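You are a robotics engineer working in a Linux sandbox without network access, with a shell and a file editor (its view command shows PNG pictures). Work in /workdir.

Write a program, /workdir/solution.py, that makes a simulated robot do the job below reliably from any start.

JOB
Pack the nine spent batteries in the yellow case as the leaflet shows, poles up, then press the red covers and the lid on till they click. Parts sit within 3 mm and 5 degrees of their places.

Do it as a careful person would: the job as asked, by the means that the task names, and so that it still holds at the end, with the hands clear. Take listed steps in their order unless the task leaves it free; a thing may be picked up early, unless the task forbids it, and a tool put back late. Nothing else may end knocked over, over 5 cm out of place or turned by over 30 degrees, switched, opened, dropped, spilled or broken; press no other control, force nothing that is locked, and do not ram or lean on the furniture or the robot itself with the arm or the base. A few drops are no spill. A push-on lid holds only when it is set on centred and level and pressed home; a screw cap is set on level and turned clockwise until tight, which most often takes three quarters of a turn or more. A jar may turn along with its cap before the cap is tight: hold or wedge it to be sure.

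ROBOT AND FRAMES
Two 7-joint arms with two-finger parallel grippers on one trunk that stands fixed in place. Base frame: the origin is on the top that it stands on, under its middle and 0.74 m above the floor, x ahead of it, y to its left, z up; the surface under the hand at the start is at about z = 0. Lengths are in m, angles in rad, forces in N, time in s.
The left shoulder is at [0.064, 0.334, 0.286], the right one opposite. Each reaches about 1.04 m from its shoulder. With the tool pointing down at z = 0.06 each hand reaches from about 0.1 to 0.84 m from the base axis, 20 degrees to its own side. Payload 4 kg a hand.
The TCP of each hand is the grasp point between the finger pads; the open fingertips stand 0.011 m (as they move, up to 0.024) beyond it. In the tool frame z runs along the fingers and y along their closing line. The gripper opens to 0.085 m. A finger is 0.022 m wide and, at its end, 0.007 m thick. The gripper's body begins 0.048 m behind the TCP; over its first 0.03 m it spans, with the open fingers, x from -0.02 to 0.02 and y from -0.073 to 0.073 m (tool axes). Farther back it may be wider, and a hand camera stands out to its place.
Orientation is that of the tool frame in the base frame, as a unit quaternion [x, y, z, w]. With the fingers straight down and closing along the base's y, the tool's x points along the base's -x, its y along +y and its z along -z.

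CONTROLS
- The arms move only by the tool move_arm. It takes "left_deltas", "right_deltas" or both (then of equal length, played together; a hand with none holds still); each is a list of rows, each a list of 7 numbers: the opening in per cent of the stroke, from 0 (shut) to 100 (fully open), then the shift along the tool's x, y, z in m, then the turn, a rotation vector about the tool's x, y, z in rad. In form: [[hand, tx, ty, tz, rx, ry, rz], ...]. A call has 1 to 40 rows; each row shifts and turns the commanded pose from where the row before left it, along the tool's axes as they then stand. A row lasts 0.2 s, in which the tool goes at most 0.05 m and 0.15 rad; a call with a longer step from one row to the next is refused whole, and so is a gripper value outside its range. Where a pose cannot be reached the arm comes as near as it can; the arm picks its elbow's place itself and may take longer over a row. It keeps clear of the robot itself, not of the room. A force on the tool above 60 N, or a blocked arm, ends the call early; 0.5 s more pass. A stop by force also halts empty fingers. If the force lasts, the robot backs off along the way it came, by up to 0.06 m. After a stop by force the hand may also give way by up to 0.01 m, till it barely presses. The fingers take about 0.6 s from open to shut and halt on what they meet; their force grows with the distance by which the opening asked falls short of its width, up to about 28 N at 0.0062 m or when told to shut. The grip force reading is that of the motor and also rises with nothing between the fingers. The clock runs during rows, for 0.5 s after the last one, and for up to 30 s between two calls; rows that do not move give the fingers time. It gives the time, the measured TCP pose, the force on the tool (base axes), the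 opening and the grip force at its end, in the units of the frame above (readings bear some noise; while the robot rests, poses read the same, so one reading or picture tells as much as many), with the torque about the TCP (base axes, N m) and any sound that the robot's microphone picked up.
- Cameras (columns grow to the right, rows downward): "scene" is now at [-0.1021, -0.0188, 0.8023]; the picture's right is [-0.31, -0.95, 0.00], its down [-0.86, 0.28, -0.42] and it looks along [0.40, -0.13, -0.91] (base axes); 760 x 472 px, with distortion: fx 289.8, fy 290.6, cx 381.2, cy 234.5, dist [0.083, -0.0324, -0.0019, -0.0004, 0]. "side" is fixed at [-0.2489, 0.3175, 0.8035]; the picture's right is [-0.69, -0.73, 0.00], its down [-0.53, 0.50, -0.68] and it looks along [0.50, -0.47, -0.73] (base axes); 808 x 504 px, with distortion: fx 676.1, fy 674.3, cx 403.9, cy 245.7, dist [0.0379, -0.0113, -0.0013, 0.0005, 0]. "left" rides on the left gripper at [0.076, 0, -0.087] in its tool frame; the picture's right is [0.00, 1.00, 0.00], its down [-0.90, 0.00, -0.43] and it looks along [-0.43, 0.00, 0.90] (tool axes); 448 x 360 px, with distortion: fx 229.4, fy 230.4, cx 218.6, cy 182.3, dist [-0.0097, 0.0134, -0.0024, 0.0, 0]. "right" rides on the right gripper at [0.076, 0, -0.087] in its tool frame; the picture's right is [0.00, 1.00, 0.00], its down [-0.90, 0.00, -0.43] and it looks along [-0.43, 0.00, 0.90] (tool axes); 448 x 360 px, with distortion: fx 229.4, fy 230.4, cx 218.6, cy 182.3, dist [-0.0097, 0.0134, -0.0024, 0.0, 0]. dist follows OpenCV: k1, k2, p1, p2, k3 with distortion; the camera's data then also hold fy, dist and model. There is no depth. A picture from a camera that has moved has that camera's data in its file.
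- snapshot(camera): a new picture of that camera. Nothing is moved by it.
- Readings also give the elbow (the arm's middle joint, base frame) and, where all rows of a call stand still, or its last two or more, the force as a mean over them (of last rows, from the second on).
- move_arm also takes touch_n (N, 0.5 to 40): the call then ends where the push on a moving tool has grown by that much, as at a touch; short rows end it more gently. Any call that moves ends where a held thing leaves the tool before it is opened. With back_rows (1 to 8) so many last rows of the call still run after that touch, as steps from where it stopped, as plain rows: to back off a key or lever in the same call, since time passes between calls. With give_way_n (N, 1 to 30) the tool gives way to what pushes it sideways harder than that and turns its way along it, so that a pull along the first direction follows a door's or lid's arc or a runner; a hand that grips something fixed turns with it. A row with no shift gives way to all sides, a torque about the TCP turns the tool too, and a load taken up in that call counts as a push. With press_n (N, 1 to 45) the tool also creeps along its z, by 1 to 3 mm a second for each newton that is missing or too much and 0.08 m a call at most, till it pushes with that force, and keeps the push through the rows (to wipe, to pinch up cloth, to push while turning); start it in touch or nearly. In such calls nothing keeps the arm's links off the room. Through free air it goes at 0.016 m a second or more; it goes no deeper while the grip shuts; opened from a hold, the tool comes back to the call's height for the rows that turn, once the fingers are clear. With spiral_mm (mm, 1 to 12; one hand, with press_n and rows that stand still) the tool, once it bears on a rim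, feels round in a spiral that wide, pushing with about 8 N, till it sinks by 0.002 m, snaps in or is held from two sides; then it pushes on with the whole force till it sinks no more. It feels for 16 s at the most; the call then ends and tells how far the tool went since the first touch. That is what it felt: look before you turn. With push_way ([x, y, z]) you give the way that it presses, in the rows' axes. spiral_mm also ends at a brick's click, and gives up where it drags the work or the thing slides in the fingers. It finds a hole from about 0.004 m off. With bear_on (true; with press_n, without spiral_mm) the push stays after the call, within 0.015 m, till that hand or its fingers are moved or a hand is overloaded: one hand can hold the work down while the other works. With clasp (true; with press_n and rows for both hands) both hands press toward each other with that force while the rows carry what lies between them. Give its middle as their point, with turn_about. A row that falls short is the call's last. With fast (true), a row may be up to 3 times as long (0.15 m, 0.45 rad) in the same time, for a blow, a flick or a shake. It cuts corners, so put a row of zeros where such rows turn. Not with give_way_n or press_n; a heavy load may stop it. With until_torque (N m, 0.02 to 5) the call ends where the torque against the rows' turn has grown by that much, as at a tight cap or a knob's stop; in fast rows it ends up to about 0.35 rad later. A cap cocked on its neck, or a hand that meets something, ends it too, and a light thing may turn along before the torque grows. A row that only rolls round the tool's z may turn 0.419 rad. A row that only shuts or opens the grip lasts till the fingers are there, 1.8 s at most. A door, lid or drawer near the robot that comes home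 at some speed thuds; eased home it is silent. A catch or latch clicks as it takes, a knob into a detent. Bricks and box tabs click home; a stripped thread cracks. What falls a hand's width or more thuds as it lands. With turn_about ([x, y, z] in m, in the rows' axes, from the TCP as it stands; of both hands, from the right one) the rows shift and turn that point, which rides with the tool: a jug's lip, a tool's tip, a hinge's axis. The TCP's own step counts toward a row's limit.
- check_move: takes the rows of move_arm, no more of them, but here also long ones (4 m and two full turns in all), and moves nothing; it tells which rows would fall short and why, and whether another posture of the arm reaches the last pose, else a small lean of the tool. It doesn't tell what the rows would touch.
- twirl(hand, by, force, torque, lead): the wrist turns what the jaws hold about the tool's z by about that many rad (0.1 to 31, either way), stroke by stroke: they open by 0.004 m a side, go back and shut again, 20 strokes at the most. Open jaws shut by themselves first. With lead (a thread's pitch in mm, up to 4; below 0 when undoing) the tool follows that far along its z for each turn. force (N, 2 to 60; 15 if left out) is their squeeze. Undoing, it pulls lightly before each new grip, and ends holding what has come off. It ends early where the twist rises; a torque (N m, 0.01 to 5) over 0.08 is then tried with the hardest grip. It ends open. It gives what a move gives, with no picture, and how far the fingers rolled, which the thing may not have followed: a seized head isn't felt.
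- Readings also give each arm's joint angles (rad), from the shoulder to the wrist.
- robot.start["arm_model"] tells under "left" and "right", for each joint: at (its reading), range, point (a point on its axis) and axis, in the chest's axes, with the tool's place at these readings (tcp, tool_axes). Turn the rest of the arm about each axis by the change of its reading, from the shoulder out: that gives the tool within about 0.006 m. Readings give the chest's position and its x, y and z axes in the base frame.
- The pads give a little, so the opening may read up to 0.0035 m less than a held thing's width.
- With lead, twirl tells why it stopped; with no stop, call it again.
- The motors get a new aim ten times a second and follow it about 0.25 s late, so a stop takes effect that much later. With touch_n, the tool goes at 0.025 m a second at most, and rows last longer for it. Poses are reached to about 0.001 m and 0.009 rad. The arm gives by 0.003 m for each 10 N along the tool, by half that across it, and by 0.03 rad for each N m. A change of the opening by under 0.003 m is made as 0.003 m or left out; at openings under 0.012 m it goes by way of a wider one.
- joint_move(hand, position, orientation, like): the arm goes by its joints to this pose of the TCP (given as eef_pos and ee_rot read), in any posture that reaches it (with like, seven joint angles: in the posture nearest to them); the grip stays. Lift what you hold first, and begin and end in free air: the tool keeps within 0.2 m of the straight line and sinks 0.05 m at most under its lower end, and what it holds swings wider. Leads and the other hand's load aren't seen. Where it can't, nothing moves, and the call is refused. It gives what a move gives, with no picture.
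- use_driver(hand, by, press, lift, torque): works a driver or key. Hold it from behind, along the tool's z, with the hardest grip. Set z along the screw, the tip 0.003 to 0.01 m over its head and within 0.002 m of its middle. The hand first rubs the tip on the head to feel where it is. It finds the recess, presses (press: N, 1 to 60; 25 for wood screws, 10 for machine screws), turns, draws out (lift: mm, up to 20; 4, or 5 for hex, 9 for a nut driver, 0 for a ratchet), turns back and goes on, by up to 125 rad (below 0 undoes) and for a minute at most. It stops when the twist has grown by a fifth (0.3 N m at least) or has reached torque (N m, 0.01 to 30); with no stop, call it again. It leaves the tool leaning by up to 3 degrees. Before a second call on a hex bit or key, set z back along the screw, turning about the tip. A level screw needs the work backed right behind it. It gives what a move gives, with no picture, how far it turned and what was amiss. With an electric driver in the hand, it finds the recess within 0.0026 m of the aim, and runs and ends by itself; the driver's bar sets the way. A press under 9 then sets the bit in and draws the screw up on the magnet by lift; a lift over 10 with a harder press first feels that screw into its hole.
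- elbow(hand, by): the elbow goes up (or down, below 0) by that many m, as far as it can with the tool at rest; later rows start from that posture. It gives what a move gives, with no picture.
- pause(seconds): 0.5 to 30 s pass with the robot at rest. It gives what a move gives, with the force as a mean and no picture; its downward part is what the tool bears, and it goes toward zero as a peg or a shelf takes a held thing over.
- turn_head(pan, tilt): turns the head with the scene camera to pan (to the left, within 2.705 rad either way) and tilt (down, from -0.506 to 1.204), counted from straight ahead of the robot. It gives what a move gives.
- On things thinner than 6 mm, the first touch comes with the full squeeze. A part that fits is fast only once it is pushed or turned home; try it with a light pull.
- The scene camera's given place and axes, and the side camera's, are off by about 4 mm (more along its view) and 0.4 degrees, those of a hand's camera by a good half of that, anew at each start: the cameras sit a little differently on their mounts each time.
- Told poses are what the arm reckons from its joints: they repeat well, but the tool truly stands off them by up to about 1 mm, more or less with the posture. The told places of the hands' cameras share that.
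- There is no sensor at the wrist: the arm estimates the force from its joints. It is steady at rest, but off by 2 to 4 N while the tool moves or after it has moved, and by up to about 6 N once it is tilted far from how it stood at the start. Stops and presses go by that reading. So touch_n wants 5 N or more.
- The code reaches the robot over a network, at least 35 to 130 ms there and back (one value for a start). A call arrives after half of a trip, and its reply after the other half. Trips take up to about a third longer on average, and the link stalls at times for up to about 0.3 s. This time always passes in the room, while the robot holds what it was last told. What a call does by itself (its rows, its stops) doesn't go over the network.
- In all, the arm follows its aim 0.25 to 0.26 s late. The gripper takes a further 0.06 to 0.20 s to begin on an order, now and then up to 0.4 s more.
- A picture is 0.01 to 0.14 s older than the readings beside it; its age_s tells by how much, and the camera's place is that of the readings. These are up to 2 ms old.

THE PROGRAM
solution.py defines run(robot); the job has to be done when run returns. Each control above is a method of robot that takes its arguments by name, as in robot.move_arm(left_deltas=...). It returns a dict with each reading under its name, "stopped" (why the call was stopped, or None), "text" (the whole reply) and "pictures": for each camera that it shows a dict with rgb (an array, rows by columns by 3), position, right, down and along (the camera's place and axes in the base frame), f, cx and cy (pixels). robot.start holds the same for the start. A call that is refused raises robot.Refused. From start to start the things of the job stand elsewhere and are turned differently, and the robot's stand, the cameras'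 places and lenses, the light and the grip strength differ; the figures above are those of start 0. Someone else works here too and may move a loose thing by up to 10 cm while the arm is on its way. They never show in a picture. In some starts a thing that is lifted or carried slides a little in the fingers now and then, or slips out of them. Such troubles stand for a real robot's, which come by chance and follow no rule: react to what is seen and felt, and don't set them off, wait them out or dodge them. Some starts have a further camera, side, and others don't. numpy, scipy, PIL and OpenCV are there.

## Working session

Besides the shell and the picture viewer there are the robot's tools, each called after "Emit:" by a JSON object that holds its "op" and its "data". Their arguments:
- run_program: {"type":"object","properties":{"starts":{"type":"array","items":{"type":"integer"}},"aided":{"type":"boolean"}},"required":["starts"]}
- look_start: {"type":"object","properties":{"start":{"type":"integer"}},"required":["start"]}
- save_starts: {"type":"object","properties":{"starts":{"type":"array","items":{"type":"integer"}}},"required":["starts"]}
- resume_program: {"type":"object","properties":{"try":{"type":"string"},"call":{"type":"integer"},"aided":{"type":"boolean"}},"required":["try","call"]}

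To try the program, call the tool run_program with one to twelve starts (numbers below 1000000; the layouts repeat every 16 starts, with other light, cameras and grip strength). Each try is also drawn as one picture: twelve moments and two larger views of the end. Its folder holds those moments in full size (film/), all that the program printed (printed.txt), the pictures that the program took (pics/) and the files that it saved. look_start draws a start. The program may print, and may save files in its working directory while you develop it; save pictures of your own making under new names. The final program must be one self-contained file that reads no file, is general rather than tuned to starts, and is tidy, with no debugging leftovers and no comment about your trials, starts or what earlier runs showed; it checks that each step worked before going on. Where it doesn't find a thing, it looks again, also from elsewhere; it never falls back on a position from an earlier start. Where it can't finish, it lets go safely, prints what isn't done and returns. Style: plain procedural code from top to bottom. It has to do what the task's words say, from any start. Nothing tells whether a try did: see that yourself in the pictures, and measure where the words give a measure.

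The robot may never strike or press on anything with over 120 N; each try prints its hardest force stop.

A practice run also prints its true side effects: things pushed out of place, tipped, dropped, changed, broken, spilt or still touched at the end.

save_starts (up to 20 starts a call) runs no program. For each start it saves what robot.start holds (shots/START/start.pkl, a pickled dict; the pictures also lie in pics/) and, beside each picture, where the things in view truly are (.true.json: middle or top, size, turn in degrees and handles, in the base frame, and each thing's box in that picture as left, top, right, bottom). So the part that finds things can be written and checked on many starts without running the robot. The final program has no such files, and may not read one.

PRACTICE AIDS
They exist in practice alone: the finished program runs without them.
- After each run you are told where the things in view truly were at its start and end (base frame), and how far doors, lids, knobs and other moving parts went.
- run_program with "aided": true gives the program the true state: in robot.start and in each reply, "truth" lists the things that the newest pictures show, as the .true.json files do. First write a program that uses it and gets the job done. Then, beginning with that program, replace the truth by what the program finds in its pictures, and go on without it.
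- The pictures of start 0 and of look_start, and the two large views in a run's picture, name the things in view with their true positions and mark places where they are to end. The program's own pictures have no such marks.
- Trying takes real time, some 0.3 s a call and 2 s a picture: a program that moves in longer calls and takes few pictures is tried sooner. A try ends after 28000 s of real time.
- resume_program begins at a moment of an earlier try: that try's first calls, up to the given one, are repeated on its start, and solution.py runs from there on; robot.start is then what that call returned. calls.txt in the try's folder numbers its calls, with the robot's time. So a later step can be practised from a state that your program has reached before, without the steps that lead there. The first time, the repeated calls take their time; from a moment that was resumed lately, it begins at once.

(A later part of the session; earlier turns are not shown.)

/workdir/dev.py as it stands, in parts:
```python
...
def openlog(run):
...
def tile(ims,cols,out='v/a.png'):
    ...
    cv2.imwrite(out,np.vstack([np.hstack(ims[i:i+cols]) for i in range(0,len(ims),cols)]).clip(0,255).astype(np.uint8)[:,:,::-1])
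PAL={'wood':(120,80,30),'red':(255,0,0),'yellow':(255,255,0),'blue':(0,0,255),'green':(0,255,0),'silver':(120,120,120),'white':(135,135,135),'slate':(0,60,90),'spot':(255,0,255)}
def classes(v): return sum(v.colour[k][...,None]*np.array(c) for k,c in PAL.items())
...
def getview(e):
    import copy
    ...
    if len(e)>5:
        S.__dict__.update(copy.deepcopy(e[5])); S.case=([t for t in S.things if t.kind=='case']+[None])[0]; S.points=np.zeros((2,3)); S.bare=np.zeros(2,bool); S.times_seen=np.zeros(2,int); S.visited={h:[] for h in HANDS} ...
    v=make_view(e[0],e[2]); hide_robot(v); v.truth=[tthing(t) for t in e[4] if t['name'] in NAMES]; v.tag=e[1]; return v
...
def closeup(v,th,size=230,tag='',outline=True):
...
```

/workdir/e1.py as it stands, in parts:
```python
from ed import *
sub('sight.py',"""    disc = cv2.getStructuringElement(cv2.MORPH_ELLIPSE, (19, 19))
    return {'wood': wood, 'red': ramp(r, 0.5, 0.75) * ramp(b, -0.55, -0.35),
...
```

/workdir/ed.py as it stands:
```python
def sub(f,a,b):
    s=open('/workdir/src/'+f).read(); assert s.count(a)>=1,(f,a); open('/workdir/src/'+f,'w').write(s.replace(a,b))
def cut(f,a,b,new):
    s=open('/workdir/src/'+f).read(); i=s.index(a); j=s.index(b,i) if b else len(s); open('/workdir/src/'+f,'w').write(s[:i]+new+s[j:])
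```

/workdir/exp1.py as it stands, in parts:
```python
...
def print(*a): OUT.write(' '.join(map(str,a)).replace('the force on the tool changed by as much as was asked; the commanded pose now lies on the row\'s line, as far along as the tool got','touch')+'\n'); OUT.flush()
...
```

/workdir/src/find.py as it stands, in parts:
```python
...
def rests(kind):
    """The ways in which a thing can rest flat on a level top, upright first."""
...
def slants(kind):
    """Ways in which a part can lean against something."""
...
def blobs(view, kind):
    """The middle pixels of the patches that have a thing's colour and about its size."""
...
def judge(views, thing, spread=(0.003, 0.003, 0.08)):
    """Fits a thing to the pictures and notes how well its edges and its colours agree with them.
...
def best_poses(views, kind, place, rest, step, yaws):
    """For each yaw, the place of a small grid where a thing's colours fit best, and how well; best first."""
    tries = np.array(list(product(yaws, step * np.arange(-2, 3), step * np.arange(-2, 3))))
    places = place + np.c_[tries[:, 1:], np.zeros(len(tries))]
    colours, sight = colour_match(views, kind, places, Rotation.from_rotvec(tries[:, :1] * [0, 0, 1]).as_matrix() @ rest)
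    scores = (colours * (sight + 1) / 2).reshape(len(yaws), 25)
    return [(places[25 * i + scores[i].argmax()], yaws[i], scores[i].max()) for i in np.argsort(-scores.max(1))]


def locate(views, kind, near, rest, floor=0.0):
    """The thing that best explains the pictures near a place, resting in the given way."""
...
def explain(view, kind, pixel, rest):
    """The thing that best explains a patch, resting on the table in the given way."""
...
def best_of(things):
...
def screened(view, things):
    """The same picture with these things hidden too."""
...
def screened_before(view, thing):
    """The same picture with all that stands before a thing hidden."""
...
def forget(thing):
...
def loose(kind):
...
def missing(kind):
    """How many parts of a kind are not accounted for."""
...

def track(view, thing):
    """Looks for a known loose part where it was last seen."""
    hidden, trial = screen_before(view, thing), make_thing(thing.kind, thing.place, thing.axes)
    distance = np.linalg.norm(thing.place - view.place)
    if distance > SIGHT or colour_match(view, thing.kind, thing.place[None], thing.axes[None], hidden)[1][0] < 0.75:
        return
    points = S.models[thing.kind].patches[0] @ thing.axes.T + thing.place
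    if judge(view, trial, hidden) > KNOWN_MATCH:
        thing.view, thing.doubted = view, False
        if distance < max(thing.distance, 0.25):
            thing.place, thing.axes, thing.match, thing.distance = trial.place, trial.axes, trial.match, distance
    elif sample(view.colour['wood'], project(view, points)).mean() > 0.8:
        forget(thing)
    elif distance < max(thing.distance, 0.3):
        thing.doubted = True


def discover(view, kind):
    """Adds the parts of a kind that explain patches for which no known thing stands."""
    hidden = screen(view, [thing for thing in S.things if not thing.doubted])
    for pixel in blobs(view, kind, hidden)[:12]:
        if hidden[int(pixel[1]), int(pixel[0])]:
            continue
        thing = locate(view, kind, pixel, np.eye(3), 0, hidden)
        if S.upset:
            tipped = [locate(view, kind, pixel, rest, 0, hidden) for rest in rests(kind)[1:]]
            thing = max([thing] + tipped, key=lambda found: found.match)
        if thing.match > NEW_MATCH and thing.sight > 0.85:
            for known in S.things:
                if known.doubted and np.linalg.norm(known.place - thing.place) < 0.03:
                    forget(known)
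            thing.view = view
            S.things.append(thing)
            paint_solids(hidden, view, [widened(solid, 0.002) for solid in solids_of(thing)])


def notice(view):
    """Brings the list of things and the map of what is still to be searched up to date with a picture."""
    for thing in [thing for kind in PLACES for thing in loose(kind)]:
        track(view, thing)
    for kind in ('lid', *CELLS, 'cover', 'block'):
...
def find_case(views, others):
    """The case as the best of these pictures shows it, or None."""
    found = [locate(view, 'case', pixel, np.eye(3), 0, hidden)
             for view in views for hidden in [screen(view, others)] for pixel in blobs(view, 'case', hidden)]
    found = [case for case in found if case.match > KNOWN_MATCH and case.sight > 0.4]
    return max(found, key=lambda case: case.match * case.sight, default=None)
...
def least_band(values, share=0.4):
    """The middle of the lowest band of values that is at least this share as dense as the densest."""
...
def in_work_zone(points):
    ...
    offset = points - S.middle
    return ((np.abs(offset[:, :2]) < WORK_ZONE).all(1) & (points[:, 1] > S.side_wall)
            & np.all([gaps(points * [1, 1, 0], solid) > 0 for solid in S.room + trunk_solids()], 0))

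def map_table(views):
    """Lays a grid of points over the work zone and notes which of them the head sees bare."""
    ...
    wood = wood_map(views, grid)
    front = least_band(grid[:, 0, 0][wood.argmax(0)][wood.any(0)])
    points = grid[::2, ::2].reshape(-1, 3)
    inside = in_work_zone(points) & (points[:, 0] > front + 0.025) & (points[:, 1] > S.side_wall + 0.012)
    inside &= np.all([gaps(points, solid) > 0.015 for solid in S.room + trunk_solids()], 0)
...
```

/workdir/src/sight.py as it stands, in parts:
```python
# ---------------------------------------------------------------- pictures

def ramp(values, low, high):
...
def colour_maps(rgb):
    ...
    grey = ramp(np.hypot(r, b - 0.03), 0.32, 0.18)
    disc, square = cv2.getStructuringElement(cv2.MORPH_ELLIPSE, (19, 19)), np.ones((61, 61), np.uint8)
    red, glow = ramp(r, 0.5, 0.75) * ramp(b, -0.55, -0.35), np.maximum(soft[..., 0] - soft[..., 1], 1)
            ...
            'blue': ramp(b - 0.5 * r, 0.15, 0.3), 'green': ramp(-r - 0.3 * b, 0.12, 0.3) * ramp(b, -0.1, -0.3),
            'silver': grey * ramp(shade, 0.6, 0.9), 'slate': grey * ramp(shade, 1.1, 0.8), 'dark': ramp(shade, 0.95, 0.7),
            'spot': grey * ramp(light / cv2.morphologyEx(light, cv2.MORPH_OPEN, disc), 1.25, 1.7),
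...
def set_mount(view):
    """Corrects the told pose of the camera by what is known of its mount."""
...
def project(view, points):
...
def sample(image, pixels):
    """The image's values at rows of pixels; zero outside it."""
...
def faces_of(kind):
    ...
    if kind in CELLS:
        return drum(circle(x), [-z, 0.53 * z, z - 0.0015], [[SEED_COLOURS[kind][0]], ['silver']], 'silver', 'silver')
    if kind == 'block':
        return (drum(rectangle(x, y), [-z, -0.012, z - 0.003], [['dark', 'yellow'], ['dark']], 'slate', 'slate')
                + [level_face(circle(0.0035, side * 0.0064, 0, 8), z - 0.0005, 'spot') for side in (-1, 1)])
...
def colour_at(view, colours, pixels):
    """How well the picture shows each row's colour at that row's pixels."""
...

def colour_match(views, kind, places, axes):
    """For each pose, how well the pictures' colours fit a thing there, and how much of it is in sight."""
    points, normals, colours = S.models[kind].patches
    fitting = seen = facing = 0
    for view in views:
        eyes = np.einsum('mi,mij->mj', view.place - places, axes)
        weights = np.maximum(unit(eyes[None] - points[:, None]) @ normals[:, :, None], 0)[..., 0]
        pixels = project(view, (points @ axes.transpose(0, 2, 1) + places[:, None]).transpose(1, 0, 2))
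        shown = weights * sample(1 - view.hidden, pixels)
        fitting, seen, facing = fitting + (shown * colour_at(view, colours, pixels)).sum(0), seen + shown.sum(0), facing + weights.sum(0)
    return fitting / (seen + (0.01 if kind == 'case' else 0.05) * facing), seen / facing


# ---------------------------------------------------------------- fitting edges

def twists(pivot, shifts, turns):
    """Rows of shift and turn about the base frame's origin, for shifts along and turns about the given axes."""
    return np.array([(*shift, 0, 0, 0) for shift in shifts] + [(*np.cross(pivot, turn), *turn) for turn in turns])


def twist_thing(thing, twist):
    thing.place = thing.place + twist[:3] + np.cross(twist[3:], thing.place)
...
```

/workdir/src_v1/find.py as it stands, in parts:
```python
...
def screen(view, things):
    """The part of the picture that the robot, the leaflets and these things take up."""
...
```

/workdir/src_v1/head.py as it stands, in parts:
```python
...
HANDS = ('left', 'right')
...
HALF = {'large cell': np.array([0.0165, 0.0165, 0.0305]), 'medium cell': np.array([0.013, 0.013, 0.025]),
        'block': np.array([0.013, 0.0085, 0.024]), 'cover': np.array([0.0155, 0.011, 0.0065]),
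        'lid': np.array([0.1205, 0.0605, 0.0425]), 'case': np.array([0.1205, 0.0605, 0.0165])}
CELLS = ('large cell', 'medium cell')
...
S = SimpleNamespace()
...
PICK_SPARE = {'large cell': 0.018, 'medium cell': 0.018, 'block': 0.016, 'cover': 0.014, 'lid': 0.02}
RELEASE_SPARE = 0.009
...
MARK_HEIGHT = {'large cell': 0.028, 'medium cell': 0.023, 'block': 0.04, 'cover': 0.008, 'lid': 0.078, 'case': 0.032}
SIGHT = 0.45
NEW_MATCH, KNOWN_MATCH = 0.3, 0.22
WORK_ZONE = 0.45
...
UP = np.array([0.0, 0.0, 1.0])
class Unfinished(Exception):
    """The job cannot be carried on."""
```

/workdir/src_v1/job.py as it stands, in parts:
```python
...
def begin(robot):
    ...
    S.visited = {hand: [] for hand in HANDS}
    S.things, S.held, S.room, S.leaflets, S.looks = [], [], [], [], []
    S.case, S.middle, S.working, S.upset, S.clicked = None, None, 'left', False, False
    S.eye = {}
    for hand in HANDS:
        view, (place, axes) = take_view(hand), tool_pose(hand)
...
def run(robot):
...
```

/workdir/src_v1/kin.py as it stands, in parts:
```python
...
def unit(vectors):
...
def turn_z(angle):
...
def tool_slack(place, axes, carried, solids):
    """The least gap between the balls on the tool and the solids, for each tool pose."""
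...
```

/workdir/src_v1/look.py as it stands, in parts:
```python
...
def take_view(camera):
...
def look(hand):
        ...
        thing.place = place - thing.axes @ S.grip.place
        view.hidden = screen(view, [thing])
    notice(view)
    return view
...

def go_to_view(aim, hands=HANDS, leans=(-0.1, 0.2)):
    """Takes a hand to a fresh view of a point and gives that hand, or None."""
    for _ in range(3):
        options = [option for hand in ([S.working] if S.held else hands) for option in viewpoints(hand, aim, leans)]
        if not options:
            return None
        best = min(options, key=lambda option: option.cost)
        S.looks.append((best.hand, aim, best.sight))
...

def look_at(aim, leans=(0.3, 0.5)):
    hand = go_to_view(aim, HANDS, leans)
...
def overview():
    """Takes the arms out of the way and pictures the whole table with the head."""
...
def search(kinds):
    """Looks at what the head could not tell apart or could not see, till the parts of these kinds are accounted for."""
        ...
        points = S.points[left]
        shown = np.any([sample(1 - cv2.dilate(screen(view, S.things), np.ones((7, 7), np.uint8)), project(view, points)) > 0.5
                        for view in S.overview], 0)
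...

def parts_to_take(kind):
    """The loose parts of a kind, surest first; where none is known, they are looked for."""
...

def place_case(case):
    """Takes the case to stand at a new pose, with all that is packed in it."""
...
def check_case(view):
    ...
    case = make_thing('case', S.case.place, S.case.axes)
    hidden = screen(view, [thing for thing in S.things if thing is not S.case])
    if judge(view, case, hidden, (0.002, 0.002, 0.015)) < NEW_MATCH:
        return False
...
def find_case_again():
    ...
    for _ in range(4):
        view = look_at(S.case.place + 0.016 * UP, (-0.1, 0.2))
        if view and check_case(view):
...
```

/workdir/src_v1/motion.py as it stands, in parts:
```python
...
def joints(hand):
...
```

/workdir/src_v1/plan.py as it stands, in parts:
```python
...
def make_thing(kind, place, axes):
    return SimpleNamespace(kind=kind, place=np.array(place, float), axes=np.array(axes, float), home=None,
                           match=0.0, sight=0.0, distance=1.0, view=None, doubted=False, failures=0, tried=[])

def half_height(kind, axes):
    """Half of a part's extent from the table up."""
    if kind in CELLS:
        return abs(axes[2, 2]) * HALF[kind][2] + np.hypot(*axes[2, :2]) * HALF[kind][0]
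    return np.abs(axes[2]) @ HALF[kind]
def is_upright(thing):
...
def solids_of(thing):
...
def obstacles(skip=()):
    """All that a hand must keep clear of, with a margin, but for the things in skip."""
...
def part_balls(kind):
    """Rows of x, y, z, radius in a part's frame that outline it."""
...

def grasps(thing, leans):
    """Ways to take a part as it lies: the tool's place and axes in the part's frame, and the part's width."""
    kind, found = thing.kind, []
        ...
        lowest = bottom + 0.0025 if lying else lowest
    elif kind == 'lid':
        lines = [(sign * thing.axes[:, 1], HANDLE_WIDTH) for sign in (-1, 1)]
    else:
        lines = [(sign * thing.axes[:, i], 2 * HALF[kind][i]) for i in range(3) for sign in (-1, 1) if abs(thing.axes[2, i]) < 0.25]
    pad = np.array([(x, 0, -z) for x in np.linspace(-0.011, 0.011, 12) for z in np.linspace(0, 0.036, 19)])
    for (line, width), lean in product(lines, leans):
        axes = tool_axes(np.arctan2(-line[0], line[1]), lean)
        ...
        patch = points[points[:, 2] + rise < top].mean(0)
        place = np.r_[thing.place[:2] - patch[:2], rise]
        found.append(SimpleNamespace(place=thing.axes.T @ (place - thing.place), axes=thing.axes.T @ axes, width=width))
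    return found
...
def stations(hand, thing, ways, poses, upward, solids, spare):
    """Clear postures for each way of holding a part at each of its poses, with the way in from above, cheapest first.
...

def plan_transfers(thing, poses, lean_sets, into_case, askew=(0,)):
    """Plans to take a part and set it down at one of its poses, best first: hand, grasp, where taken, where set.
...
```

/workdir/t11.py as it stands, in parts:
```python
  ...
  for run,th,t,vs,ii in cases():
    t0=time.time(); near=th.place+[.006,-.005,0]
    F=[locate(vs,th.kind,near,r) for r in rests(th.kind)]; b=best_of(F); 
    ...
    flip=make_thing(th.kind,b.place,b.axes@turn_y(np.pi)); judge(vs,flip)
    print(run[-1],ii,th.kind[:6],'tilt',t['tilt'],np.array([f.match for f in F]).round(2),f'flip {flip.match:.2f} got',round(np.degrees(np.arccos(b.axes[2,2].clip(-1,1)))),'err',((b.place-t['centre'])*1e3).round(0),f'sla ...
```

View /workdir/v/a.png

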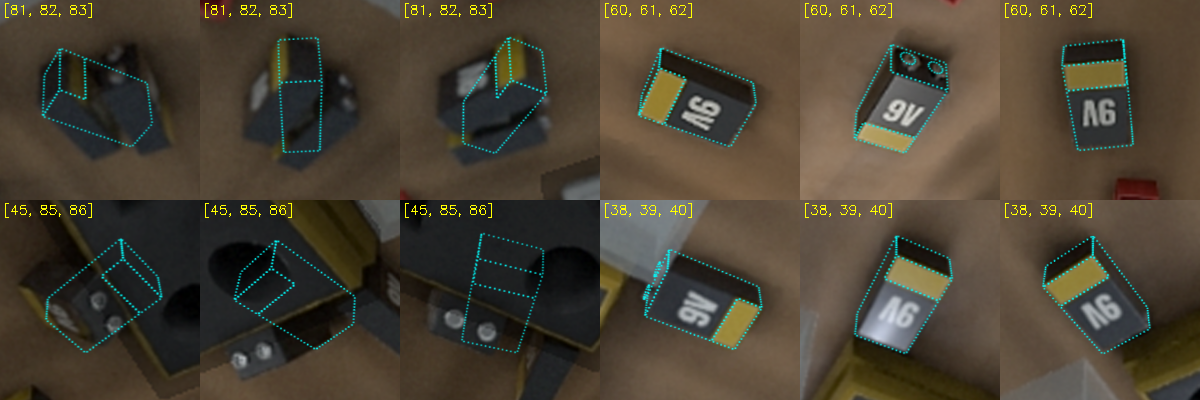

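```bash
cd /workdir && cat > e2.py <<'EOF'
from ed import *
sub('sight.py',"'dark': ramp(shade, 0.95, 0.7),","'dull': np.maximum(grey, ramp(shade, 0.95, 0.7)),")
sub('sight.py',"[['dark', 'yellow'], ['dark']]","[['dull', 'yellow'], ['dull']]")
sub('head.py',"NEW_MATCH, KNOWN_MATCH = 0.3, 0.22","NEW_MATCH, KNOWN_MATCH, FAINT_MATCH = 0.3, 0.22, 0.17")
sub('plan.py',"view=None, doubted=False, failures=0","view=None, doubted=False, examined=True, failures=0")
cut('find.py','def track','def notice',
'''def track(view, thing):
    """Looks for a known loose part where it was last seen."""
    clear, trial = screened_before(view, thing), make_thing(thing.kind, thing.place, thing.axes)
    distance = np.linalg.norm(thing.place - view.place)
    if distance > SIGHT or colour_match([clear], thing.kind, thing.place[None], thing.axes[None])[1][0] < 0.75:
        return
    points = S.models[thing.kind].patches[0] @ thing.axes.T + thing.place
    if judge([clear], trial) > (KNOWN_MATCH if is_upright(thing) else FAINT_MATCH):
        if thing.examined:
            thing.view, thing.doubted = view, False
        if distance < max(thing.distance, 0.25):
            thing.place, thing.axes, thing.match, thing.distance = trial.place, trial.axes, trial.match, distance
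    elif sample(view.colour['wood'], project(view, points)).mean() > 0.8:
        forget(thing)
    elif distance < max(thing.distance, 0.3):
        thing.doubted = True


def discover(view, kind):
    """Adds the parts of a kind that explain patches for which no known thing stands.

    Once something has fallen, parts may lie in any way, and faint likenesses are kept to be examined.
    """
    rest_of_view = screened(view, [thing for thing in S.things if not thing.doubted])
    for pixel in blobs(rest_of_view, kind)[:12]:
        if rest_of_view.hidden[int(pixel[1]), int(pixel[0])]:
            continue
        thing = best_of([explain(rest_of_view, kind, pixel, rest) for rest in rests(kind)[:4 if S.upset else 1]])
        thing.view, thing.examined, thing.doubted = view, not S.upset, thing.match < NEW_MATCH or thing.sight < 0.85
        near = [known for known in S.things if known.doubted and np.linalg.norm(known.place - thing.place) < 0.03]
        if thing.doubted and (not S.upset or thing.match < FAINT_MATCH or thing.sight < 0.5
                              or any(known.kind == kind and np.linalg.norm(known.place - thing.place) < 0.03 for known in near + S.dismissed)):
            continue
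        if not thing.doubted:
            for known in near:
                forget(known)
        S.things.append(thing)
        rest_of_view = screened(rest_of_view, [thing])


''')
sub('find.py',"""            discover(view, kind)
    explained = screen(view, S.things)
""","""            discover(view, kind)
        if missing(kind) <= 0 and all(thing.examined or thing.doubted for thing in loose(kind)):
            S.things = [thing for thing in S.things if thing.kind != kind or not thing.doubted]
    explained = screened(view, S.things).hidden
""")
sub('find.py',"""    found = [locate(view, 'case', pixel, np.eye(3), 0, hidden)
             for view in views for hidden in [screen(view, others)] for pixel in blobs(view, 'case', hidden)]
""","""    found = [explain(view, 'case', pixel, np.eye(3)) for view in [screened(view, others) for view in views] for pixel in blobs(view, 'case')]
""")
sub('find.py',"& (points[:, 1] > S.side_wall)\n","& (points[:, 0] > S.front_edge) & (points[:, 1] > S.side_wall)\n")
sub('find.py',"    front = least_band(","    S.front_edge = least_band(")
sub('find.py',"(points[:, 0] > front + 0.025)","(points[:, 0] > S.front_edge + 0.025)")
sub('look.py',"        view.hidden = screen(view, [thing])\n","        view = screened(view, [thing])\n")
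sub('look.py',"cv2.dilate(screen(view, S.things), np","cv2.dilate(screened(view, S.things).hidden, np")
cut('look.py','def parts_to_take','def place_case',
'''def search_afresh(kind):
    overview()
    map_table(S.overview)
    search([kind])


def examine(thing):
    """Looks at a part from several sides to learn whether it is there and how it lies."""
    views = [take_view(hand) for _ in range(3) for hand in [go_to_view(thing.place, HANDS, OBLIQUE)] if hand]
    if not views:
        thing.examined = True
        return
    forget(thing)
    clear = [screened_before(view, thing) for view in views]
    found = best_of([locate(clear, thing.kind, thing.place, rest) for rest in rests(thing.kind)])
    if found.match < 0.4 and thing.kind != 'lid':
        leaning = sorted([locate(clear, thing.kind, thing.place, slant) for slant in slants(thing.kind)], key=lambda pose: -pose.match)[:3]
        for pose in leaning * 2:
            judge(clear, pose, (0.003, 0.003, 0.1, 0.003, 0.15, 0.15))
        found = best_of([found] + [pose for pose in leaning if pose.match > 1.25 * found.match])
    if found.match > NEW_MATCH - 0.04 and found.sight > 0.4:
        found.failures = thing.failures + thing.doubted
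        S.things = [known for known in S.things if known.home is not None or np.linalg.norm(known.place - found.place) > 0.012] + [found]
        S.upset = S.upset or not is_upright(found)
    else:
        S.dismissed.append(thing)
        for view in views:
            notice(view)


def settle_doubts(kind):
    """Examines the parts whose way of lying is not certain, and those of a kind that were not seen well."""
    for _ in range(10):
        unsure = [thing for thing in S.things if (thing.kind == kind and missing(kind) > 0 if thing.doubted else not thing.examined)]
        if not unsure:
            return
        examine(best_of(unsure))


def parts_to_take(kind):
    """The loose parts of a kind, surest first; where none is known, they are looked for."""
    for attempt in range(4):
        if attempt:
            S.upset = S.upset or attempt > 1
            search_afresh(kind)
        settle_doubts(kind)
        parts = [thing for thing in loose(kind) if not thing.doubted]
        if parts:
            return sorted(parts, key=lambda thing: thing.failures - thing.match)
    raise Unfinished(f'no further {kind} can be found')


''')
sub('look.py',"def look_at(aim, leans=(0.3, 0.5)):","def look_at(aim, leans=OBLIQUE):")
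sub('look.py',"def go_to_view(aim, hands=HANDS, leans=(-0.1, 0.2)):","def go_to_view(aim, hands=HANDS, leans=STEEP):")
sub('look.py',"0.016 * UP, (-0.1, 0.2))","0.016 * UP, STEEP)")
sub('head.py',"SIGHT = 0.45\n","# Leans of the tool for looking straight down and for looking from the side.\nSTEEP, OBLIQUE = (-0.1, 0.2), (0.3, 0.5)\nSIGHT = 0.45\n")
sub('look.py',"""    hidden = screen(view, [thing for thing in S.things if thing is not S.case])
    if judge(view, case, hidden, (0.002""","""    if judge([screened(view, [thing for thing in S.things if thing is not S.case])], case, (0.002""")
sub('job.py',"""    for _ in range(3):
        if missing(kind) > 0:
            look_at(place * [1, 1, 0] + 0.02 * UP)
""","""    for _ in range(3):
        look_at(place * [1, 1, 0] + 0.02 * UP)
    if missing(kind) > 0:
        search_afresh(kind)
""")
sub('job.py',"S.leaflets, S.looks = [], [], [], [], []","S.leaflets, S.looks, S.dismissed = [], [], [], [], [], []")
sub('job.py',"    S.eye = {}\n","    S.eye, S.front_edge = {}, -1.0\n")
EOF
python3 e2.py && grep -n "screen(\|screen_before" src/*.py dev.py spy.py; sed -i "s/'white':(135,135,135),//; s/S.looks=\[\]$/S.looks=[]; S.dismissed=[]; S.front_edge=-.13; [setattr(t,'examined',getattr(t,'examined',True)) for t in S.things]/" dev.py
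cat > t13.py <<'EOF'
# false finds with all rests allowed, on search pictures
exec(open('dev.py').read())
from multiprocessing import Pool
def one(run):
    LOG,st=openlog(run); out=[]; good=[]
    for i,e in enumerate(LOG):
        if e[0]=='scene' or 'look_at' not in e[1] or e[5]['middle'] is None or i>45: continue
        v=getview(e); T=v.truth
        for kind in (*CELLS,'cover','block'):
            S.things=[t for t in T if t.kind!=kind and t.tilt<5]; n=len(S.things); S.upset=True
            discover(v,kind)
            for t in S.things[n:]:
                d=min([np.linalg.norm(t.place-x.place) for x in T if x.kind==kind]+[1])
                if d>.02: out.append(f'{run[4:]}:{i} {kind[:5]} m{t.match:.2f} s{t.sight:.1f} {t.place[:2].round(2)} up{t.axes[2,2]:.0f}')
                else: good.append(t.match)
    return out,good
if __name__=='__main__':
    R=Pool(8).map(one,[f'014_start{i}' for i in(0,3,4,5,6,7,9,10,12,13)])
    F=sum([r[0] for r in R],[]); G=sum([r[1] for r in R],[]); print(len(F),len(G),np.percentile(G,[1,5,20,50]).round(2)); print(*sorted(F,key=lambda s:s.split(' m')[-1],reverse=True)[:25],sep='\n')
EOF
nproc; time python3 t13.py
```

```text
2
160 330 [0.24 0.3  0.37 0.47]
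start4:17 block m0.57 s0.5 [ 0.28 -0.41] up0
start0:21 block m0.56 s0.5 [0.3  0.23] up0
start6:19 block m0.53 s0.6 [ 0.12 -0.08] up-1
start7:20 block m0.45 s0.6 [ 0.4  -0.38] up0
start3:20 block m0.43 s0.9 [0.51 0.13] up0
start13:24 block m0.42 s0.6 [0.3  0.26] up0
start10:17 block m0.39 s1.0 [ 0.19 -0.51] up0
start7:22 block m0.39 s0.7 [0.24 0.31] up0
start6:22 block m0.39 s0.6 [0.22 0.32] up0
start0:21 block m0.39 s0.6 [0.2  0.39] up0
start13:17 block m0.39 s0.6 [ 0.46 -0.41] up0
start0:17 block m0.38 s0.6 [-0.15 -0.41] up0
start6:23 block m0.36 s0.8 [0.29 0.24] up0
start0:43 block m0.35 s0.7 [0.25 0.31] up0
start10:25 block m0.35 s0.7 [-0.1   0.26] up0
start6:16 block m0.35 s0.7 [ 0.5  -0.47] up0
start0:21 block m0.34 s0.8 [0.23 0.31] up0
start4:28 block m0.34 s0.7 [ 0.28 -0.41] up0
start3:35 block m0.34 s0.6 [0.3  0.24] up0
start6:24 block m0.34 s0.6 [0.21 0.36] up0
start0:21 block m0.33 s0.7 [0.28 0.32] up0
start0:21 mediu m0.32 s0.9 [0.22 0.35] up0
start13:23 block m0.32 s0.7 [0.27 0.27] up0
start6:24 block m0.32 s0.5 [0.3  0.23] up0
start6:19 mediu m0.31 s1.0 [0.23 0.36] up0
real	0m49.378s
user	1m34.736s
sys	0m1.395s
```

```bash
cd /workdir && cat > t14.py <<'EOF'
exec(open('dev.py').read())
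ims=[]
for run,i in [(4,17),(0,21),(6,19),(7,20),(3,20),(13,24),(10,17),(7,22),(13,17),(0,17),(6,23),(6,16)]:
    LOG,st=openlog(f'014_start{run}'); v=getview(LOG[i]); T=v.truth
    for kind in ('block','medium cell'):
        S.things=[t for t in T if t.kind!=kind and t.tilt<5]; n=len(S.things); S.upset=True
        discover(v,kind)
        for t in S.things[n:]:
            if min([np.linalg.norm(t.place-x.place) for x in T if x.kind==kind]+[1])>.02 and t.match>.31: ims.append(closeup(v,t,160,f'{run}:{i} {kind[:3]} {t.match:.2f} {t.sight:.1f}'))
tile(ims,8)
EOF
python3 t14.py
```

```text
(no output)
```

View /workdir/v/a.png

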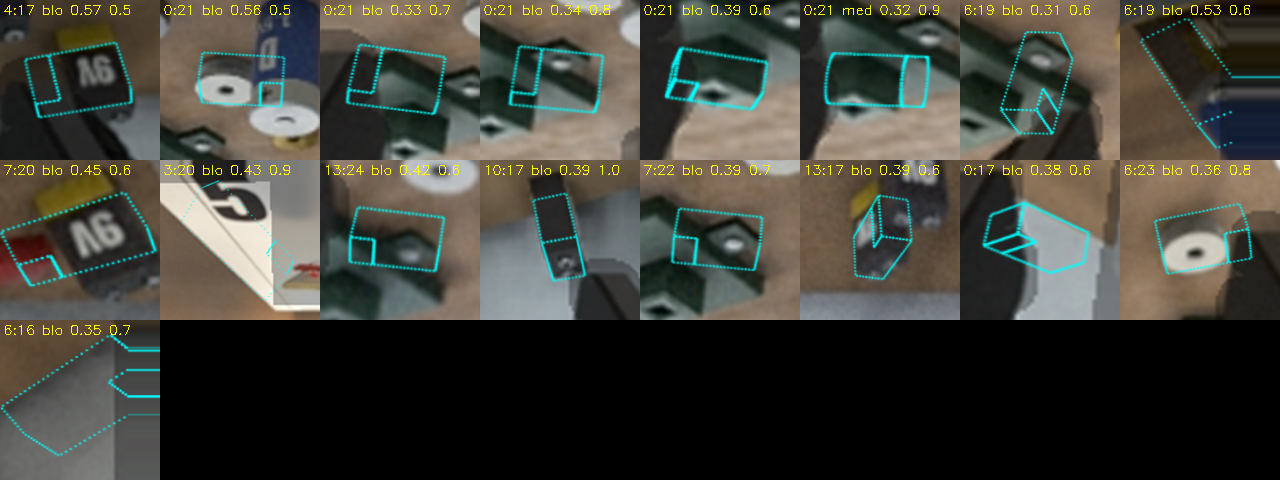

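```bash
cd /workdir && cat > e3.py <<'EOF'
from ed import *
cut('sight.py','def colour_match','# ------',
'''def colour_match(views, kind, places, axes):
    """For each pose, how well the pictures' colours fit a thing there, and how much of it is in sight.

    A colour that ought to show and does not counts against the whole.
    """
    points, normals, colours = S.models[kind].patches
    fitting = seen = facing = 0
    for view in views:
        eyes = np.einsum('mi,mij->mj', view.place - places, axes)
        weights = np.maximum(unit(eyes[None] - points[:, None]) @ normals[:, :, None], 0)[..., 0]
        pixels = project(view, (points @ axes.transpose(0, 2, 1) + places[:, None]).transpose(1, 0, 2))
        shown = weights * sample(1 - view.hidden, pixels)
        fitting, seen, facing = fitting + shown * colour_at(view, colours, pixels), seen + shown, facing + weights.sum(0)
    groups = np.array([colours == colour for colour in set(colours) - {'metal', 'spot', 'slate', 'hole'}], float)
    grace = 0.015 * seen.sum(0) + 1e-6
    weakest = ((groups @ fitting + grace) / (groups @ seen + grace)).min(0) if kind != 'case' else 1
    overall = fitting.sum(0) / (seen.sum(0) + (0.01 if kind == 'case' else 0.05) * facing)
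    return overall * ramp(weakest, -0.25, 0.6), seen.sum(0) / facing


''')
sub('sight.py',"['silver']], 'silver', 'silver')","['silver']], 'metal', 'metal')")
sub('sight.py',"'silver': grey * ramp(shade, 0.6, 0.9), 'slate'","'silver': silver, 'metal': silver, 'slate'")
sub('sight.py',"    disc, square =","    silver = grey * ramp(shade, 0.6, 0.9)\n    disc, square =")
sub('find.py',"thing.sight < 0.5","thing.sight < 0.7")
EOF
python3 e3.py; python3 t13.py | head -12; python3 t11.py | awk '{$2="";$3="";$4=""; print}' | grep -v "tilt 0" | cut -c1-120
```

```text
80 304 [0.21 0.27 0.37 0.45]
start3:20 block m0.43 s0.9 [0.51 0.13] up0
start10:17 block m0.39 s1.0 [ 0.19 -0.51] up0
start5:16 block m0.36 s1.0 [ 0.28 -0.37] up0
start6:16 block m0.36 s0.7 [ 0.5  -0.47] up0
start13:16 block m0.35 s1.0 [ 0.36 -0.43] up0
start0:21 block m0.35 s0.8 [0.23 0.31] up0
start10:25 block m0.35 s0.7 [-0.1   0.26] up0
start3:18 block m0.33 s1.0 [ 0.22 -0.36] up0
start6:23 block m0.33 s0.8 [0.29 0.24] up0
start0:21 block m0.33 s0.7 [0.28 0.32] up0
start3:21 block m0.33 s0.7 [ 0.43 -0.47] up0
1    cover tilt 180 [0.33 0.45 0.17 0.29] flip 0.35 got 180 err [-0. 1. -0.] slant 0.46 175 1.6s
1    block tilt 90 [0.06 0.06 0.14 0.4 ] flip 0.04 got 90 err [ 1. 0. -0.] slant 0.41 91 2.0s
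1    large tilt 90 [0.04 0.04 0.49] flip 0.09 got 90 err [-0. 1. -0.] slant 0.50 91 1.3s
1    cover tilt 180 [0.23 0.49 0.18 0.24] flip 0.23 got 180 err [ 0. 1. -0.] slant 0.54 176 1.5s
1    block tilt 90 [0.05 0.06 0.43 0.12] flip 0.11 got 90 err [0. 1. 0.] slant 0.43 89 2.0s
1    cover tilt 180 [0.26 0.45 0.16 0.28] flip 0.26 got 180 err [-1. 1. -0.] slant 0.50 172 1.6s
1    cover tilt 180 [0.32 0.48 0.19 0.25] flip 0.33 got 180 err [ 1. 0. -0.] slant 0.49 177 1.6s
1    block tilt 90 [0.15 0.05 0.4 0.12] flip 0.06 got 90 err [1. 0. 0.] slant 0.40 91 2.1s
1    block tilt 90 [0.1 0.05 0.22 0.1 ] flip 0.05 got 90 err [-15. 8. 0.] slant 0.40 91 2.0s
2    cover tilt 180 [0.27 0.51 0.26 0.31] flip 0.28 got 180 err [ 0. 0. -0.] slant 0.50 143 1.6s
2    block tilt 90 [0.08 0.06 0.17 0.52] flip 0.04 got 90 err [-1. 0. -0.] slant 0.52 92 2.2s
2    medium tilt 90 [0. 0. 0.43] flip 0.03 got 90 err [1. 0. 0.] slant 0.43 91 1.0s
2    block tilt 90 [0.06 0.04 0.11 0.35] flip 0.03 got 90 err [ 1. -0. -0.] slant 0.36 88 2.0s
2    block tilt 90 [0. 0.14 0.18 0.45] flip 0.04 got 90 err [-0. -0. -0.] slant 0.45 90 1.6s
6    cover tilt 90 [0.32 0. 0.24 0.48] flip 0.18 got 90 err [ 0. -1. 0.] slant 0.49 93 1.4s
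6    block tilt 40 [0.07 0. 0.37 0.31] flip 0.06 got 90 err [ -7. 9. -10.] slant 0.43 63 1.2s
6    large tilt 90 [0.04 0.06 0.35] flip 0.08 got 90 err [-0. -1. -0.] slant 0.37 90 1.4s
6    medium tilt 90 [0. 0.03 0.34] flip 0.03 got 90 err [0. 1. 0.] slant 0.33 88 0.9s
6    block tilt 90 [0. 0.08 0.1 0.41] flip 0.05 got 90 err [ 1. 0. -0.] slant 0.43 89 1.8s
6    cover tilt 180 [0.27 0.46 0.22 0.26] flip 0.27 got 180 err [ 0. 1. -0.] slant 0.45 164 1.5s
6    block tilt 90 [0.07 0.04 0.47 0.29] flip 0.13 got 90 err [-1. 0. 0.] slant 0.48 90 1.6s
9    cover tilt 180 [0.17 0.48 0.2 0.25] flip 0.36 got 180 err [-0. 0. -0.] slant 0.48 177 1.4s
9    block tilt 90 [0.07 0.08 0.12 0.32] flip 0.03 got 90 err [-1. 0. -0.] slant 0.34 91 2.0s
9    block tilt 90 [0.1 0.05 0.17 0.43] flip 0.03 got 90 err [-0. 0. -0.] slant 0.43 87 2.0s
```

```bash
cd /workdir && cat > e4.py <<'EOF'
from ed import *
sub('find.py',"""    colours, sight = colour_match(views, kind, places, Rotation.from_rotvec(tries[:, :1] * [0, 0, 1]).as_matrix() @ rest)
    scores = (colours * (sight + 1) / 2).reshape(len(yaws), 25)
""","""    axes = Rotation.from_rotvec(tries[:, :1] * [0, 0, 1]).as_matrix() @ rest
    colours, sight = colour_match(views, kind, places, axes)
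    taken = [solid for thing in S.things if kind != 'case' and thing.examined and not thing.doubted for solid in solids_of(thing)]
    scores = (colours * (sight + 1) / 2 * (tool_slack(places, axes, part_balls(kind), taken) > -0.004)).reshape(len(yaws), 25)
""")
sub('find.py',"the place of a small grid where","the free place of a small grid where")
sub('find.py',"""                              or any(known.kind == kind and np.linalg.norm(known.place - thing.place) < 0.03 for known in near + S.dismissed)):
            continue
""","""                              or any(known.kind == kind for known in near)):
            continue
        if thing.match < 0.45 and any(known.kind == kind and np.linalg.norm(known.place - thing.place) < 0.02 for known in S.dismissed):
            continue
""")
sub('look.py',"        S.dismissed.append(thing)\n","        S.dismissed += [thing] * (not thing.examined)\n")
EOF
python3 e4.py; sed -i 's/    t0=time.time(); near=/    S.things=[o for o in vs[-1].truth if np.linalg.norm(o.place-th.place)>.001 and o.tilt<5]; t0=time.time(); near=/' t11.py;  python3 t11.py | awk '{$2="";$3="";$4=""; print}' | grep -v "tilt 0" | grep block | cut -c1-120
cat > t15.py <<'EOF'
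# offline planning on a logged state: run pic kind
exec(open('dev.py').read())
def state(run,pic):
    LOG,st=openlog(run); sc=[e for e in LOG if e[0]=='scene']; vs=[]
    getview(LOG[pic]); keep={k:getattr(S,k) for k in('things','held','mount','room','leaflets','middle','side_wall')}
    for e in sc[3:6]: v=getview(e); S.__dict__.update(keep); set_mount(v); vs.append(v)
    getview(LOG[pic]); map_table(vs); S.bare[:]=True; S.working='right'
    if S.now is None or 'left_joint angles' not in S.now: S.now=st
    return LOG
if __name__=='__main__':
  LOG=state(sys.argv[1],int(sys.argv[2])); print(S.side_wall,[ (l[:6]) for l in S.leaflets])
  for t in S.things:
    if t.home is None: print(t.kind,t.place,round(np.degrees(np.arctan2(t.axes[1,0],t.axes[0,0]))),t.doubted)
EOF
tail -5 runs/014_start4/out.txt | cut -c1-150; python3 t15.py 014_start4 -1; grep -n "relay\|Not\|END" runs/014_start13/out.txt | head -5; python3 t15.py 014_start13 -1
```

```text
1    block tilt 90 [0.06 0.06 0.14 0.4 ] flip 0.04 got 90 err [ 1. 0. -0.] slant 0.41 91 2.3s
1    block tilt 90 [0.05 0.06 0.43 0.12] flip 0.11 got 90 err [0. 1. 0.] slant 0.43 89 2.2s
1    block tilt 90 [0.15 0.05 0.4 0.12] flip 0.06 got 90 err [1. 0. 0.] slant 0.40 91 2.0s
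1    block tilt 90 [0.1 0.05 0.22 0.1 ] flip 0.05 got 90 err [-15. 8. 0.] slant 0.40 91 1.9s
2    block tilt 90 [0.08 0.06 0.17 0.52] flip 0.04 got 90 err [-1. 0. -0.] slant 0.52 92 2.1s
2    block tilt 90 [0.06 0.04 0.11 0.35] flip 0.03 got 90 err [ 1. -0. -0.] slant 0.36 88 2.1s
2    block tilt 90 [0. 0.14 0.18 0.45] flip 0.04 got 90 err [-0. -0. -0.] slant 0.45 90 1.6s
6    block tilt 40 [0.07 0. 0.21 0. ] flip 0.17 got 90 err [ -2. -3. -10.] slant 0.46 39 1.2s
6    block tilt 90 [0. 0.08 0.1 0.41] flip 0.05 got 90 err [ 1. 0. -0.] slant 0.43 89 1.9s
6    block tilt 90 [0.07 0.04 0.47 0.1 ] flip 0.13 got 90 err [-1. 0. 0.] slant 0.48 90 1.9s
9    block tilt 90 [0.07 0.08 0.12 0.32] flip 0.03 got 90 err [-1. 0. -0.] slant 0.34 91 2.3s
9    block tilt 90 [0.1 0.05 0.17 0.43] flip 0.03 got 90 err [-0. 0. -0.] slant 0.43 87 2.2s
  search [1] # 357 cpu 53
  overview # 357 cpu 53
  search [1] # 363 cpu 53
finish # 363 cpu 53
END calls 363 time 614.9 cpu 53
-0.45750000000001384 [array([ 0.655, -0.108,  0.073,  0.164,  0.212,  0.1  ]), array([0.655, 0.44 , 0.073, 0.164, 0.195, 0.1  ])]
case [ 0.236 -0.081  0.017] -91 False
lid [ 0.4   -0.093  0.043] 95 False
cover [ 0.549 -0.371  0.006] -2 False
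141: relay cover[ 132. -369.    6.]up1 # 313 cpu 16
145: relay cover[ 167. -453.    6.]up1 # 313 cpu 16
151: relay cover[ 133. -368.    6.]up1 # 328 cpu 17
157: relay cover[ 166. -452.    6.]up1 # 341 cpu 17
175: relay cover[ 133. -367.    6.]up1 # 381 cpu 18
-0.497500000000013 [array([ 0.705, -0.138,  0.073,  0.164,  0.212,  0.1  ]), array([0.705, 0.377, 0.073, 0.164, 0.202, 0.1  ])]
case [ 0.271 -0.153  0.017] -90 False
cover [ 0.134 -0.366  0.006] 119 False
lid [ 0.432 -0.112  0.043] 97 False
```

```bash
cd /workdir && cat > e5.py <<'EOF'
from ed import *
sub('plan.py','''def grasps(thing, leans):
    """Ways to take a part as it lies: the tool's place and axes in the part's frame, and the part's width."""''',
'''def grasps(thing, leans, offsets):
    """Ways to take a part as it lies: the tool's place and axes in the part's frame, and the part's width."""''')
cut('plan.py',"    if kind in CELLS:\n        lying","    elif kind == 'lid':",
'''    if kind in CELLS and abs(thing.axes[2, 2]) > 0.97:
        lines = [(turn_z(angle)[:, 1], 2 * HALF[kind][0]) for angle in np.radians(np.arange(0, 360, 15))]
    elif kind in CELLS:
        lowest = bottom + 0.0025
        lines = [(sign * unit(np.cross(UP, thing.axes[:, 2])), 2 * HALF[kind][0]) for sign in (-1, 1)]
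        lines += [(sign * thing.axes[:, 2], 2 * HALF[kind][2]) for sign in (-1, 1) if abs(thing.axes[2, 2]) < 0.25]
''')
sub('plan.py',"for (line, width), lean in product(lines, leans):","for (line, width), lean, offset in product(lines, leans, offsets):")
sub('plan.py',"place = np.r_[thing.place[:2] - patch[:2], rise]","place = np.r_[thing.place[:2] - patch[:2], rise] + offset * np.cross(UP, axes[:, 1])")
sub('plan.py',"axes=thing.axes.T @ axes, width=width))","axes=thing.axes.T @ axes, width=width, offset=offset))")
EOF
python3 e5.py; cat > t16.py <<'EOF'
__name__='x'
exec(open('t15.py').read())
def report(t,askew=(0,),offsets=(0,),spare=None):
    ways=grasps(t,np.radians(np.arange(-52,53,6.5)),offsets); out=[]
    for h in HANDS:
        T=stations(h,t,ways,lambda w:[(t.place,turn_z(a)@t.axes) for a in askew],False,obstacles([t]),spare or PICK_SPARE[t.kind])
        W={}
        for s in T: W.setdefault(s.way,s)
        out.append(f'{h[0]}:'+' '.join(f'{np.degrees(np.arccos(-s.axes[2,2].clip(-1,1))):.0f}/{ways[s.way].offset*1e3:.0f}/w{ways[s.way].width*1e3:.0f}/c{s.cost:.1f}' for s in list(W.values())[:4])+f' ({len(W)})')
    print('  ',askew,offsets,spare,*out)
for run,pic in(('014_start4',-1),('014_start13',-1),('014_start13',85)):
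    LOG=state(run,pic)
    for t in loose('cover'):
        print(run,t.place,round(np.degrees(np.arctan2(t.axes[1,0],t.axes[0,0]))))
        report(t); report(t,offsets=(-.008,.008)); report(t,offsets=(-.008,0,.008),spare=.008); report(t,(-.17,.17),(-.008,0,.008))
EOF
python3 t16.py
```

```text
014_start4 [ 0.549 -0.371  0.006] -2
   (0,) (0,) None l: (0) r: (0)
   (0,) (-0.008, 0.008) None l: (0) r: (0)
   (0,) (-0.008, 0, 0.008) 0.008 l: (0) r: (0)
   (-0.17, 0.17) (-0.008, 0, 0.008) None l: (0) r: (0)
014_start13 [ 0.134 -0.366  0.006] 119
   (0,) (0,) None l: (0) r: (0)
   (0,) (-0.008, 0.008) None l:26/8/w31/c2.8 33/8/w31/c3.2 39/-8/w31/c3.5 39/8/w31/c3.5 (7) r:39/8/w31/c4.2 46/-8/w31/c4.4 39/-8/w31/c4.4 52/-8/w31/c4.4 (5)
   (0,) (-0.008, 0, 0.008) 0.008 l:26/8/w31/c2.5 33/8/w31/c2.9 39/-8/w31/c3.3 39/8/w31/c3.3 (7) r:39/8/w31/c4.0 46/-8/w31/c4.1 39/-8/w31/c4.2 52/-8/w31/c4.2 (5)
   (-0.17, 0.17) (-0.008, 0, 0.008) None l:26/8/w31/c2.7 33/8/w31/c3.1 39/-8/w31/c3.5 39/8/w31/c3.5 (8) r:46/8/w31/c3.5 39/8/w31/c3.6 52/8/w31/c3.6 46/-8/w31/c3.8 (6)
014_start13 [ 0.132 -0.368  0.006] 122
   (0,) (0,) None l: (0) r: (0)
   (0,) (-0.008, 0.008) None l:26/8/w31/c3.1 52/-8/w31/c4.5 (2) r:52/-8/w31/c4.8 (1)
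   (0,) (-0.008, 0, 0.008) 0.008 l:26/8/w31/c2.9 33/8/w31/c3.2 39/-8/w31/c3.6 39/8/w31/c3.6 (6) r:39/8/w31/c4.4 52/-8/w31/c4.5 46/-8/w31/c4.5 39/-8/w31/c4.5 (4)
   (-0.17, 0.17) (-0.008, 0, 0.008) None l:26/8/w31/c2.9 33/8/w31/c3.3 39/-8/w31/c3.7 39/8/w31/c3.7 (8) r:46/8/w31/c4.0 52/8/w31/c4.0 39/8/w31/c4.0 46/-8/w31/c4.2 (6)
014_start13 [ 0.168 -0.452  0.006] 96
   (0,) (0,) None l: (0) r: (0)
   (0,) (-0.008, 0.008) None l: (0) r: (0)
   (0,) (-0.008, 0, 0.008) 0.008 l: (0) r: (0)
   (-0.17, 0.17) (-0.008, 0, 0.008) None l: (0) r:46/8/w31/c3.6 39/8/w31/c3.6 52/8/w31/c3.6 46/-8/w31/c3.8 (16)
```

```bash
cd /workdir && cat > e6.py <<'EOF'
from ed import *
sub('plan.py','''def grasps(thing, leans, offsets):
    """Ways to take a part as it lies: the tool's place and axes in the part's frame, and the part's width."""''',
'''def grasps(thing, leans, offsets, askew):
    """Ways to take a part as it lies: the tool's place and axes in the part's frame, and the part's width.

    offsets shift the pads along the part; askew lets them take a box by its corners.
    """''')
sub('plan.py',"""    if kind in CELLS and abs(thing.axes[2, 2]) > 0.97:
        lines = [(turn_z(angle)[:, 1], 2 * HALF[kind][0]) for angle in np.radians(np.arange(0, 360, 15))]
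""","""    all_round = [turn_z(angle)[:, 1] for angle in np.radians(np.arange(0, 360, 15))]
    if kind in CELLS and abs(thing.axes[2, 2]) > 0.97:
        lines = [(line, 2 * HALF[kind][0]) for line in all_round]
""")
sub('plan.py',"""    else:
        lines = [(sign * thing.axes[:, i]""","""    elif askew:
        lines = [(line, round(2 * np.abs(line @ thing.axes) @ HALF[kind], 3)) for line in all_round]
    else:
        lines = [(sign * thing.axes[:, i]""")
sub('plan.py',"width=width, offset=offset))","width=width,\n                                     offset=offset, askew=askew))")
cut('plan.py','def plan_transfers','# ------',
'''def plan_transfers(thing, poses, into_case, leans, offsets=(0,), askew=False):
    """Plans to take a part and set it down at one of its poses, best first: hand, grasp, where taken, where set."""
    solids = obstacles([thing])
    ways = [way for way in grasps(thing, np.radians(leans), offsets, askew) if poses(way)]
    plans = []
    for hand in HANDS:
        takes = stations(hand, thing, ways, lambda way: [(thing.place, thing.axes)], False, solids, PICK_SPARE[thing.kind])
        first = [take for i, take in enumerate(takes) if all(take.way != earlier.way for earlier in takes[:i])]
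        usable = [take.way for take in first if leaves_clear(thing, ways[take.way], take, solids)][:None if into_case else 10]
        sets = stations(hand, thing, [ways[way] for way in usable], poses, into_case, solids, RELEASE_SPARE)
        for k, way in enumerate(usable):
            for take, put in product([t for t in takes if t.way == way][:3], [s for s in sets if s.way == k][:8]):
                cost = (take.cost + put.cost + 0.2 * np.abs(take.q - put.q).max() + 0.1 * np.abs(take.q - joints(hand)).max()
                        + 0.5 * (hand != S.working) + 2 * max(0, -take.axes[2, 0]) + 60 * abs(ways[way].offset)
                        + 2 * sum(np.abs(take.q - failed).max() < 0.3 for failed in thing.tried))
                plans.append(SimpleNamespace(hand=hand, way=ways[way], take=take, put=put, cost=cost))
    return sorted(plans, key=lambda plan: plan.cost)


''')
sub('plan.py',"""        first = [take for i, take in enumerate(takes) if all(take.way != earlier.way for earlier in takes[:i])]
        usable = [take.way for take in first if""","""        cheapest = sorted({take.way: take for take in takes[::-1]}.values(), key=lambda take: take.cost)
        usable = [take.way for take in cheapest if""")
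EOF
python3 e6.py; cat > t16.py <<'EOF'
__name__='x'
exec(open('t15.py').read())
def report(t,askew,offsets,leans=np.arange(-52,53,13)):
    t0=time.time(); ways=grasps(t,np.radians(leans),offsets,askew); out=[]
    for h in HANDS:
        T=stations(h,t,ways,lambda w:[(t.place,t.axes)],False,obstacles([t]),PICK_SPARE[t.kind])
        W={}
        for s in T: W.setdefault(s.way,s)
        out.append(f'{h[0]}:'+' '.join(f'{np.degrees(np.arccos(-s.axes[2,2].clip(-1,1))):.0f}/{ways[s.way].offset*1e3:.0f}/w{ways[s.way].width*1e3:.0f}/c{s.cost:.1f}' for s in list(W.values())[:3])+f' ({len(W)})')
    print('  ',askew,offsets,*out,f'{time.time()-t0:.1f}s')
for run,pic in(('014_start4',-1),('014_start13',85)):
    LOG=state(run,pic)
    for t in loose('cover'):
        print(run,t.place,round(np.degrees(np.arctan2(t.axes[1,0],t.axes[0,0]))))
        report(t,True,(0,)); report(t,True,(-.006,.006))
EOF
python3 t16.py
```

```text
014_start4 [ 0.549 -0.371  0.006] -2
   True (0,) l: (0) r:0/0/w36/c1.2 0/0/w38/c1.7 (2) 0.1s
   True (-0.006, 0.006) l: (0) r:0/-6/w38/c1.0 0/-6/w36/c1.4 0/6/w36/c1.6 (3) 0.1s
014_start13 [ 0.132 -0.368  0.006] 122
   True (0,) l: (0) r:39/0/w37/c3.1 39/0/w37/c3.1 39/0/w38/c3.8 (6) 0.2s
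   True (-0.006, 0.006) l:26/6/w36/c3.3 39/-6/w36/c4.8 39/6/w36/c4.8 (3) r:39/6/w38/c2.8 52/6/w38/c2.9 39/-6/w38/c3.1 (12) 0.2s
014_start13 [ 0.168 -0.452  0.006] 96
   True (0,) l:26/0/w36/c1.4 39/0/w38/c2.0 39/0/w36/c2.0 (14) r:39/0/w37/c2.6 52/0/w37/c2.8 39/0/w37/c2.8 (10) 0.2s
   True (-0.006, 0.006) l:26/6/w36/c1.4 26/-6/w36/c1.4 26/-6/w38/c2.0 (28) r:39/6/w37/c2.5 39/-6/w37/c2.7 52/6/w37/c2.8 (23) 0.3s
```

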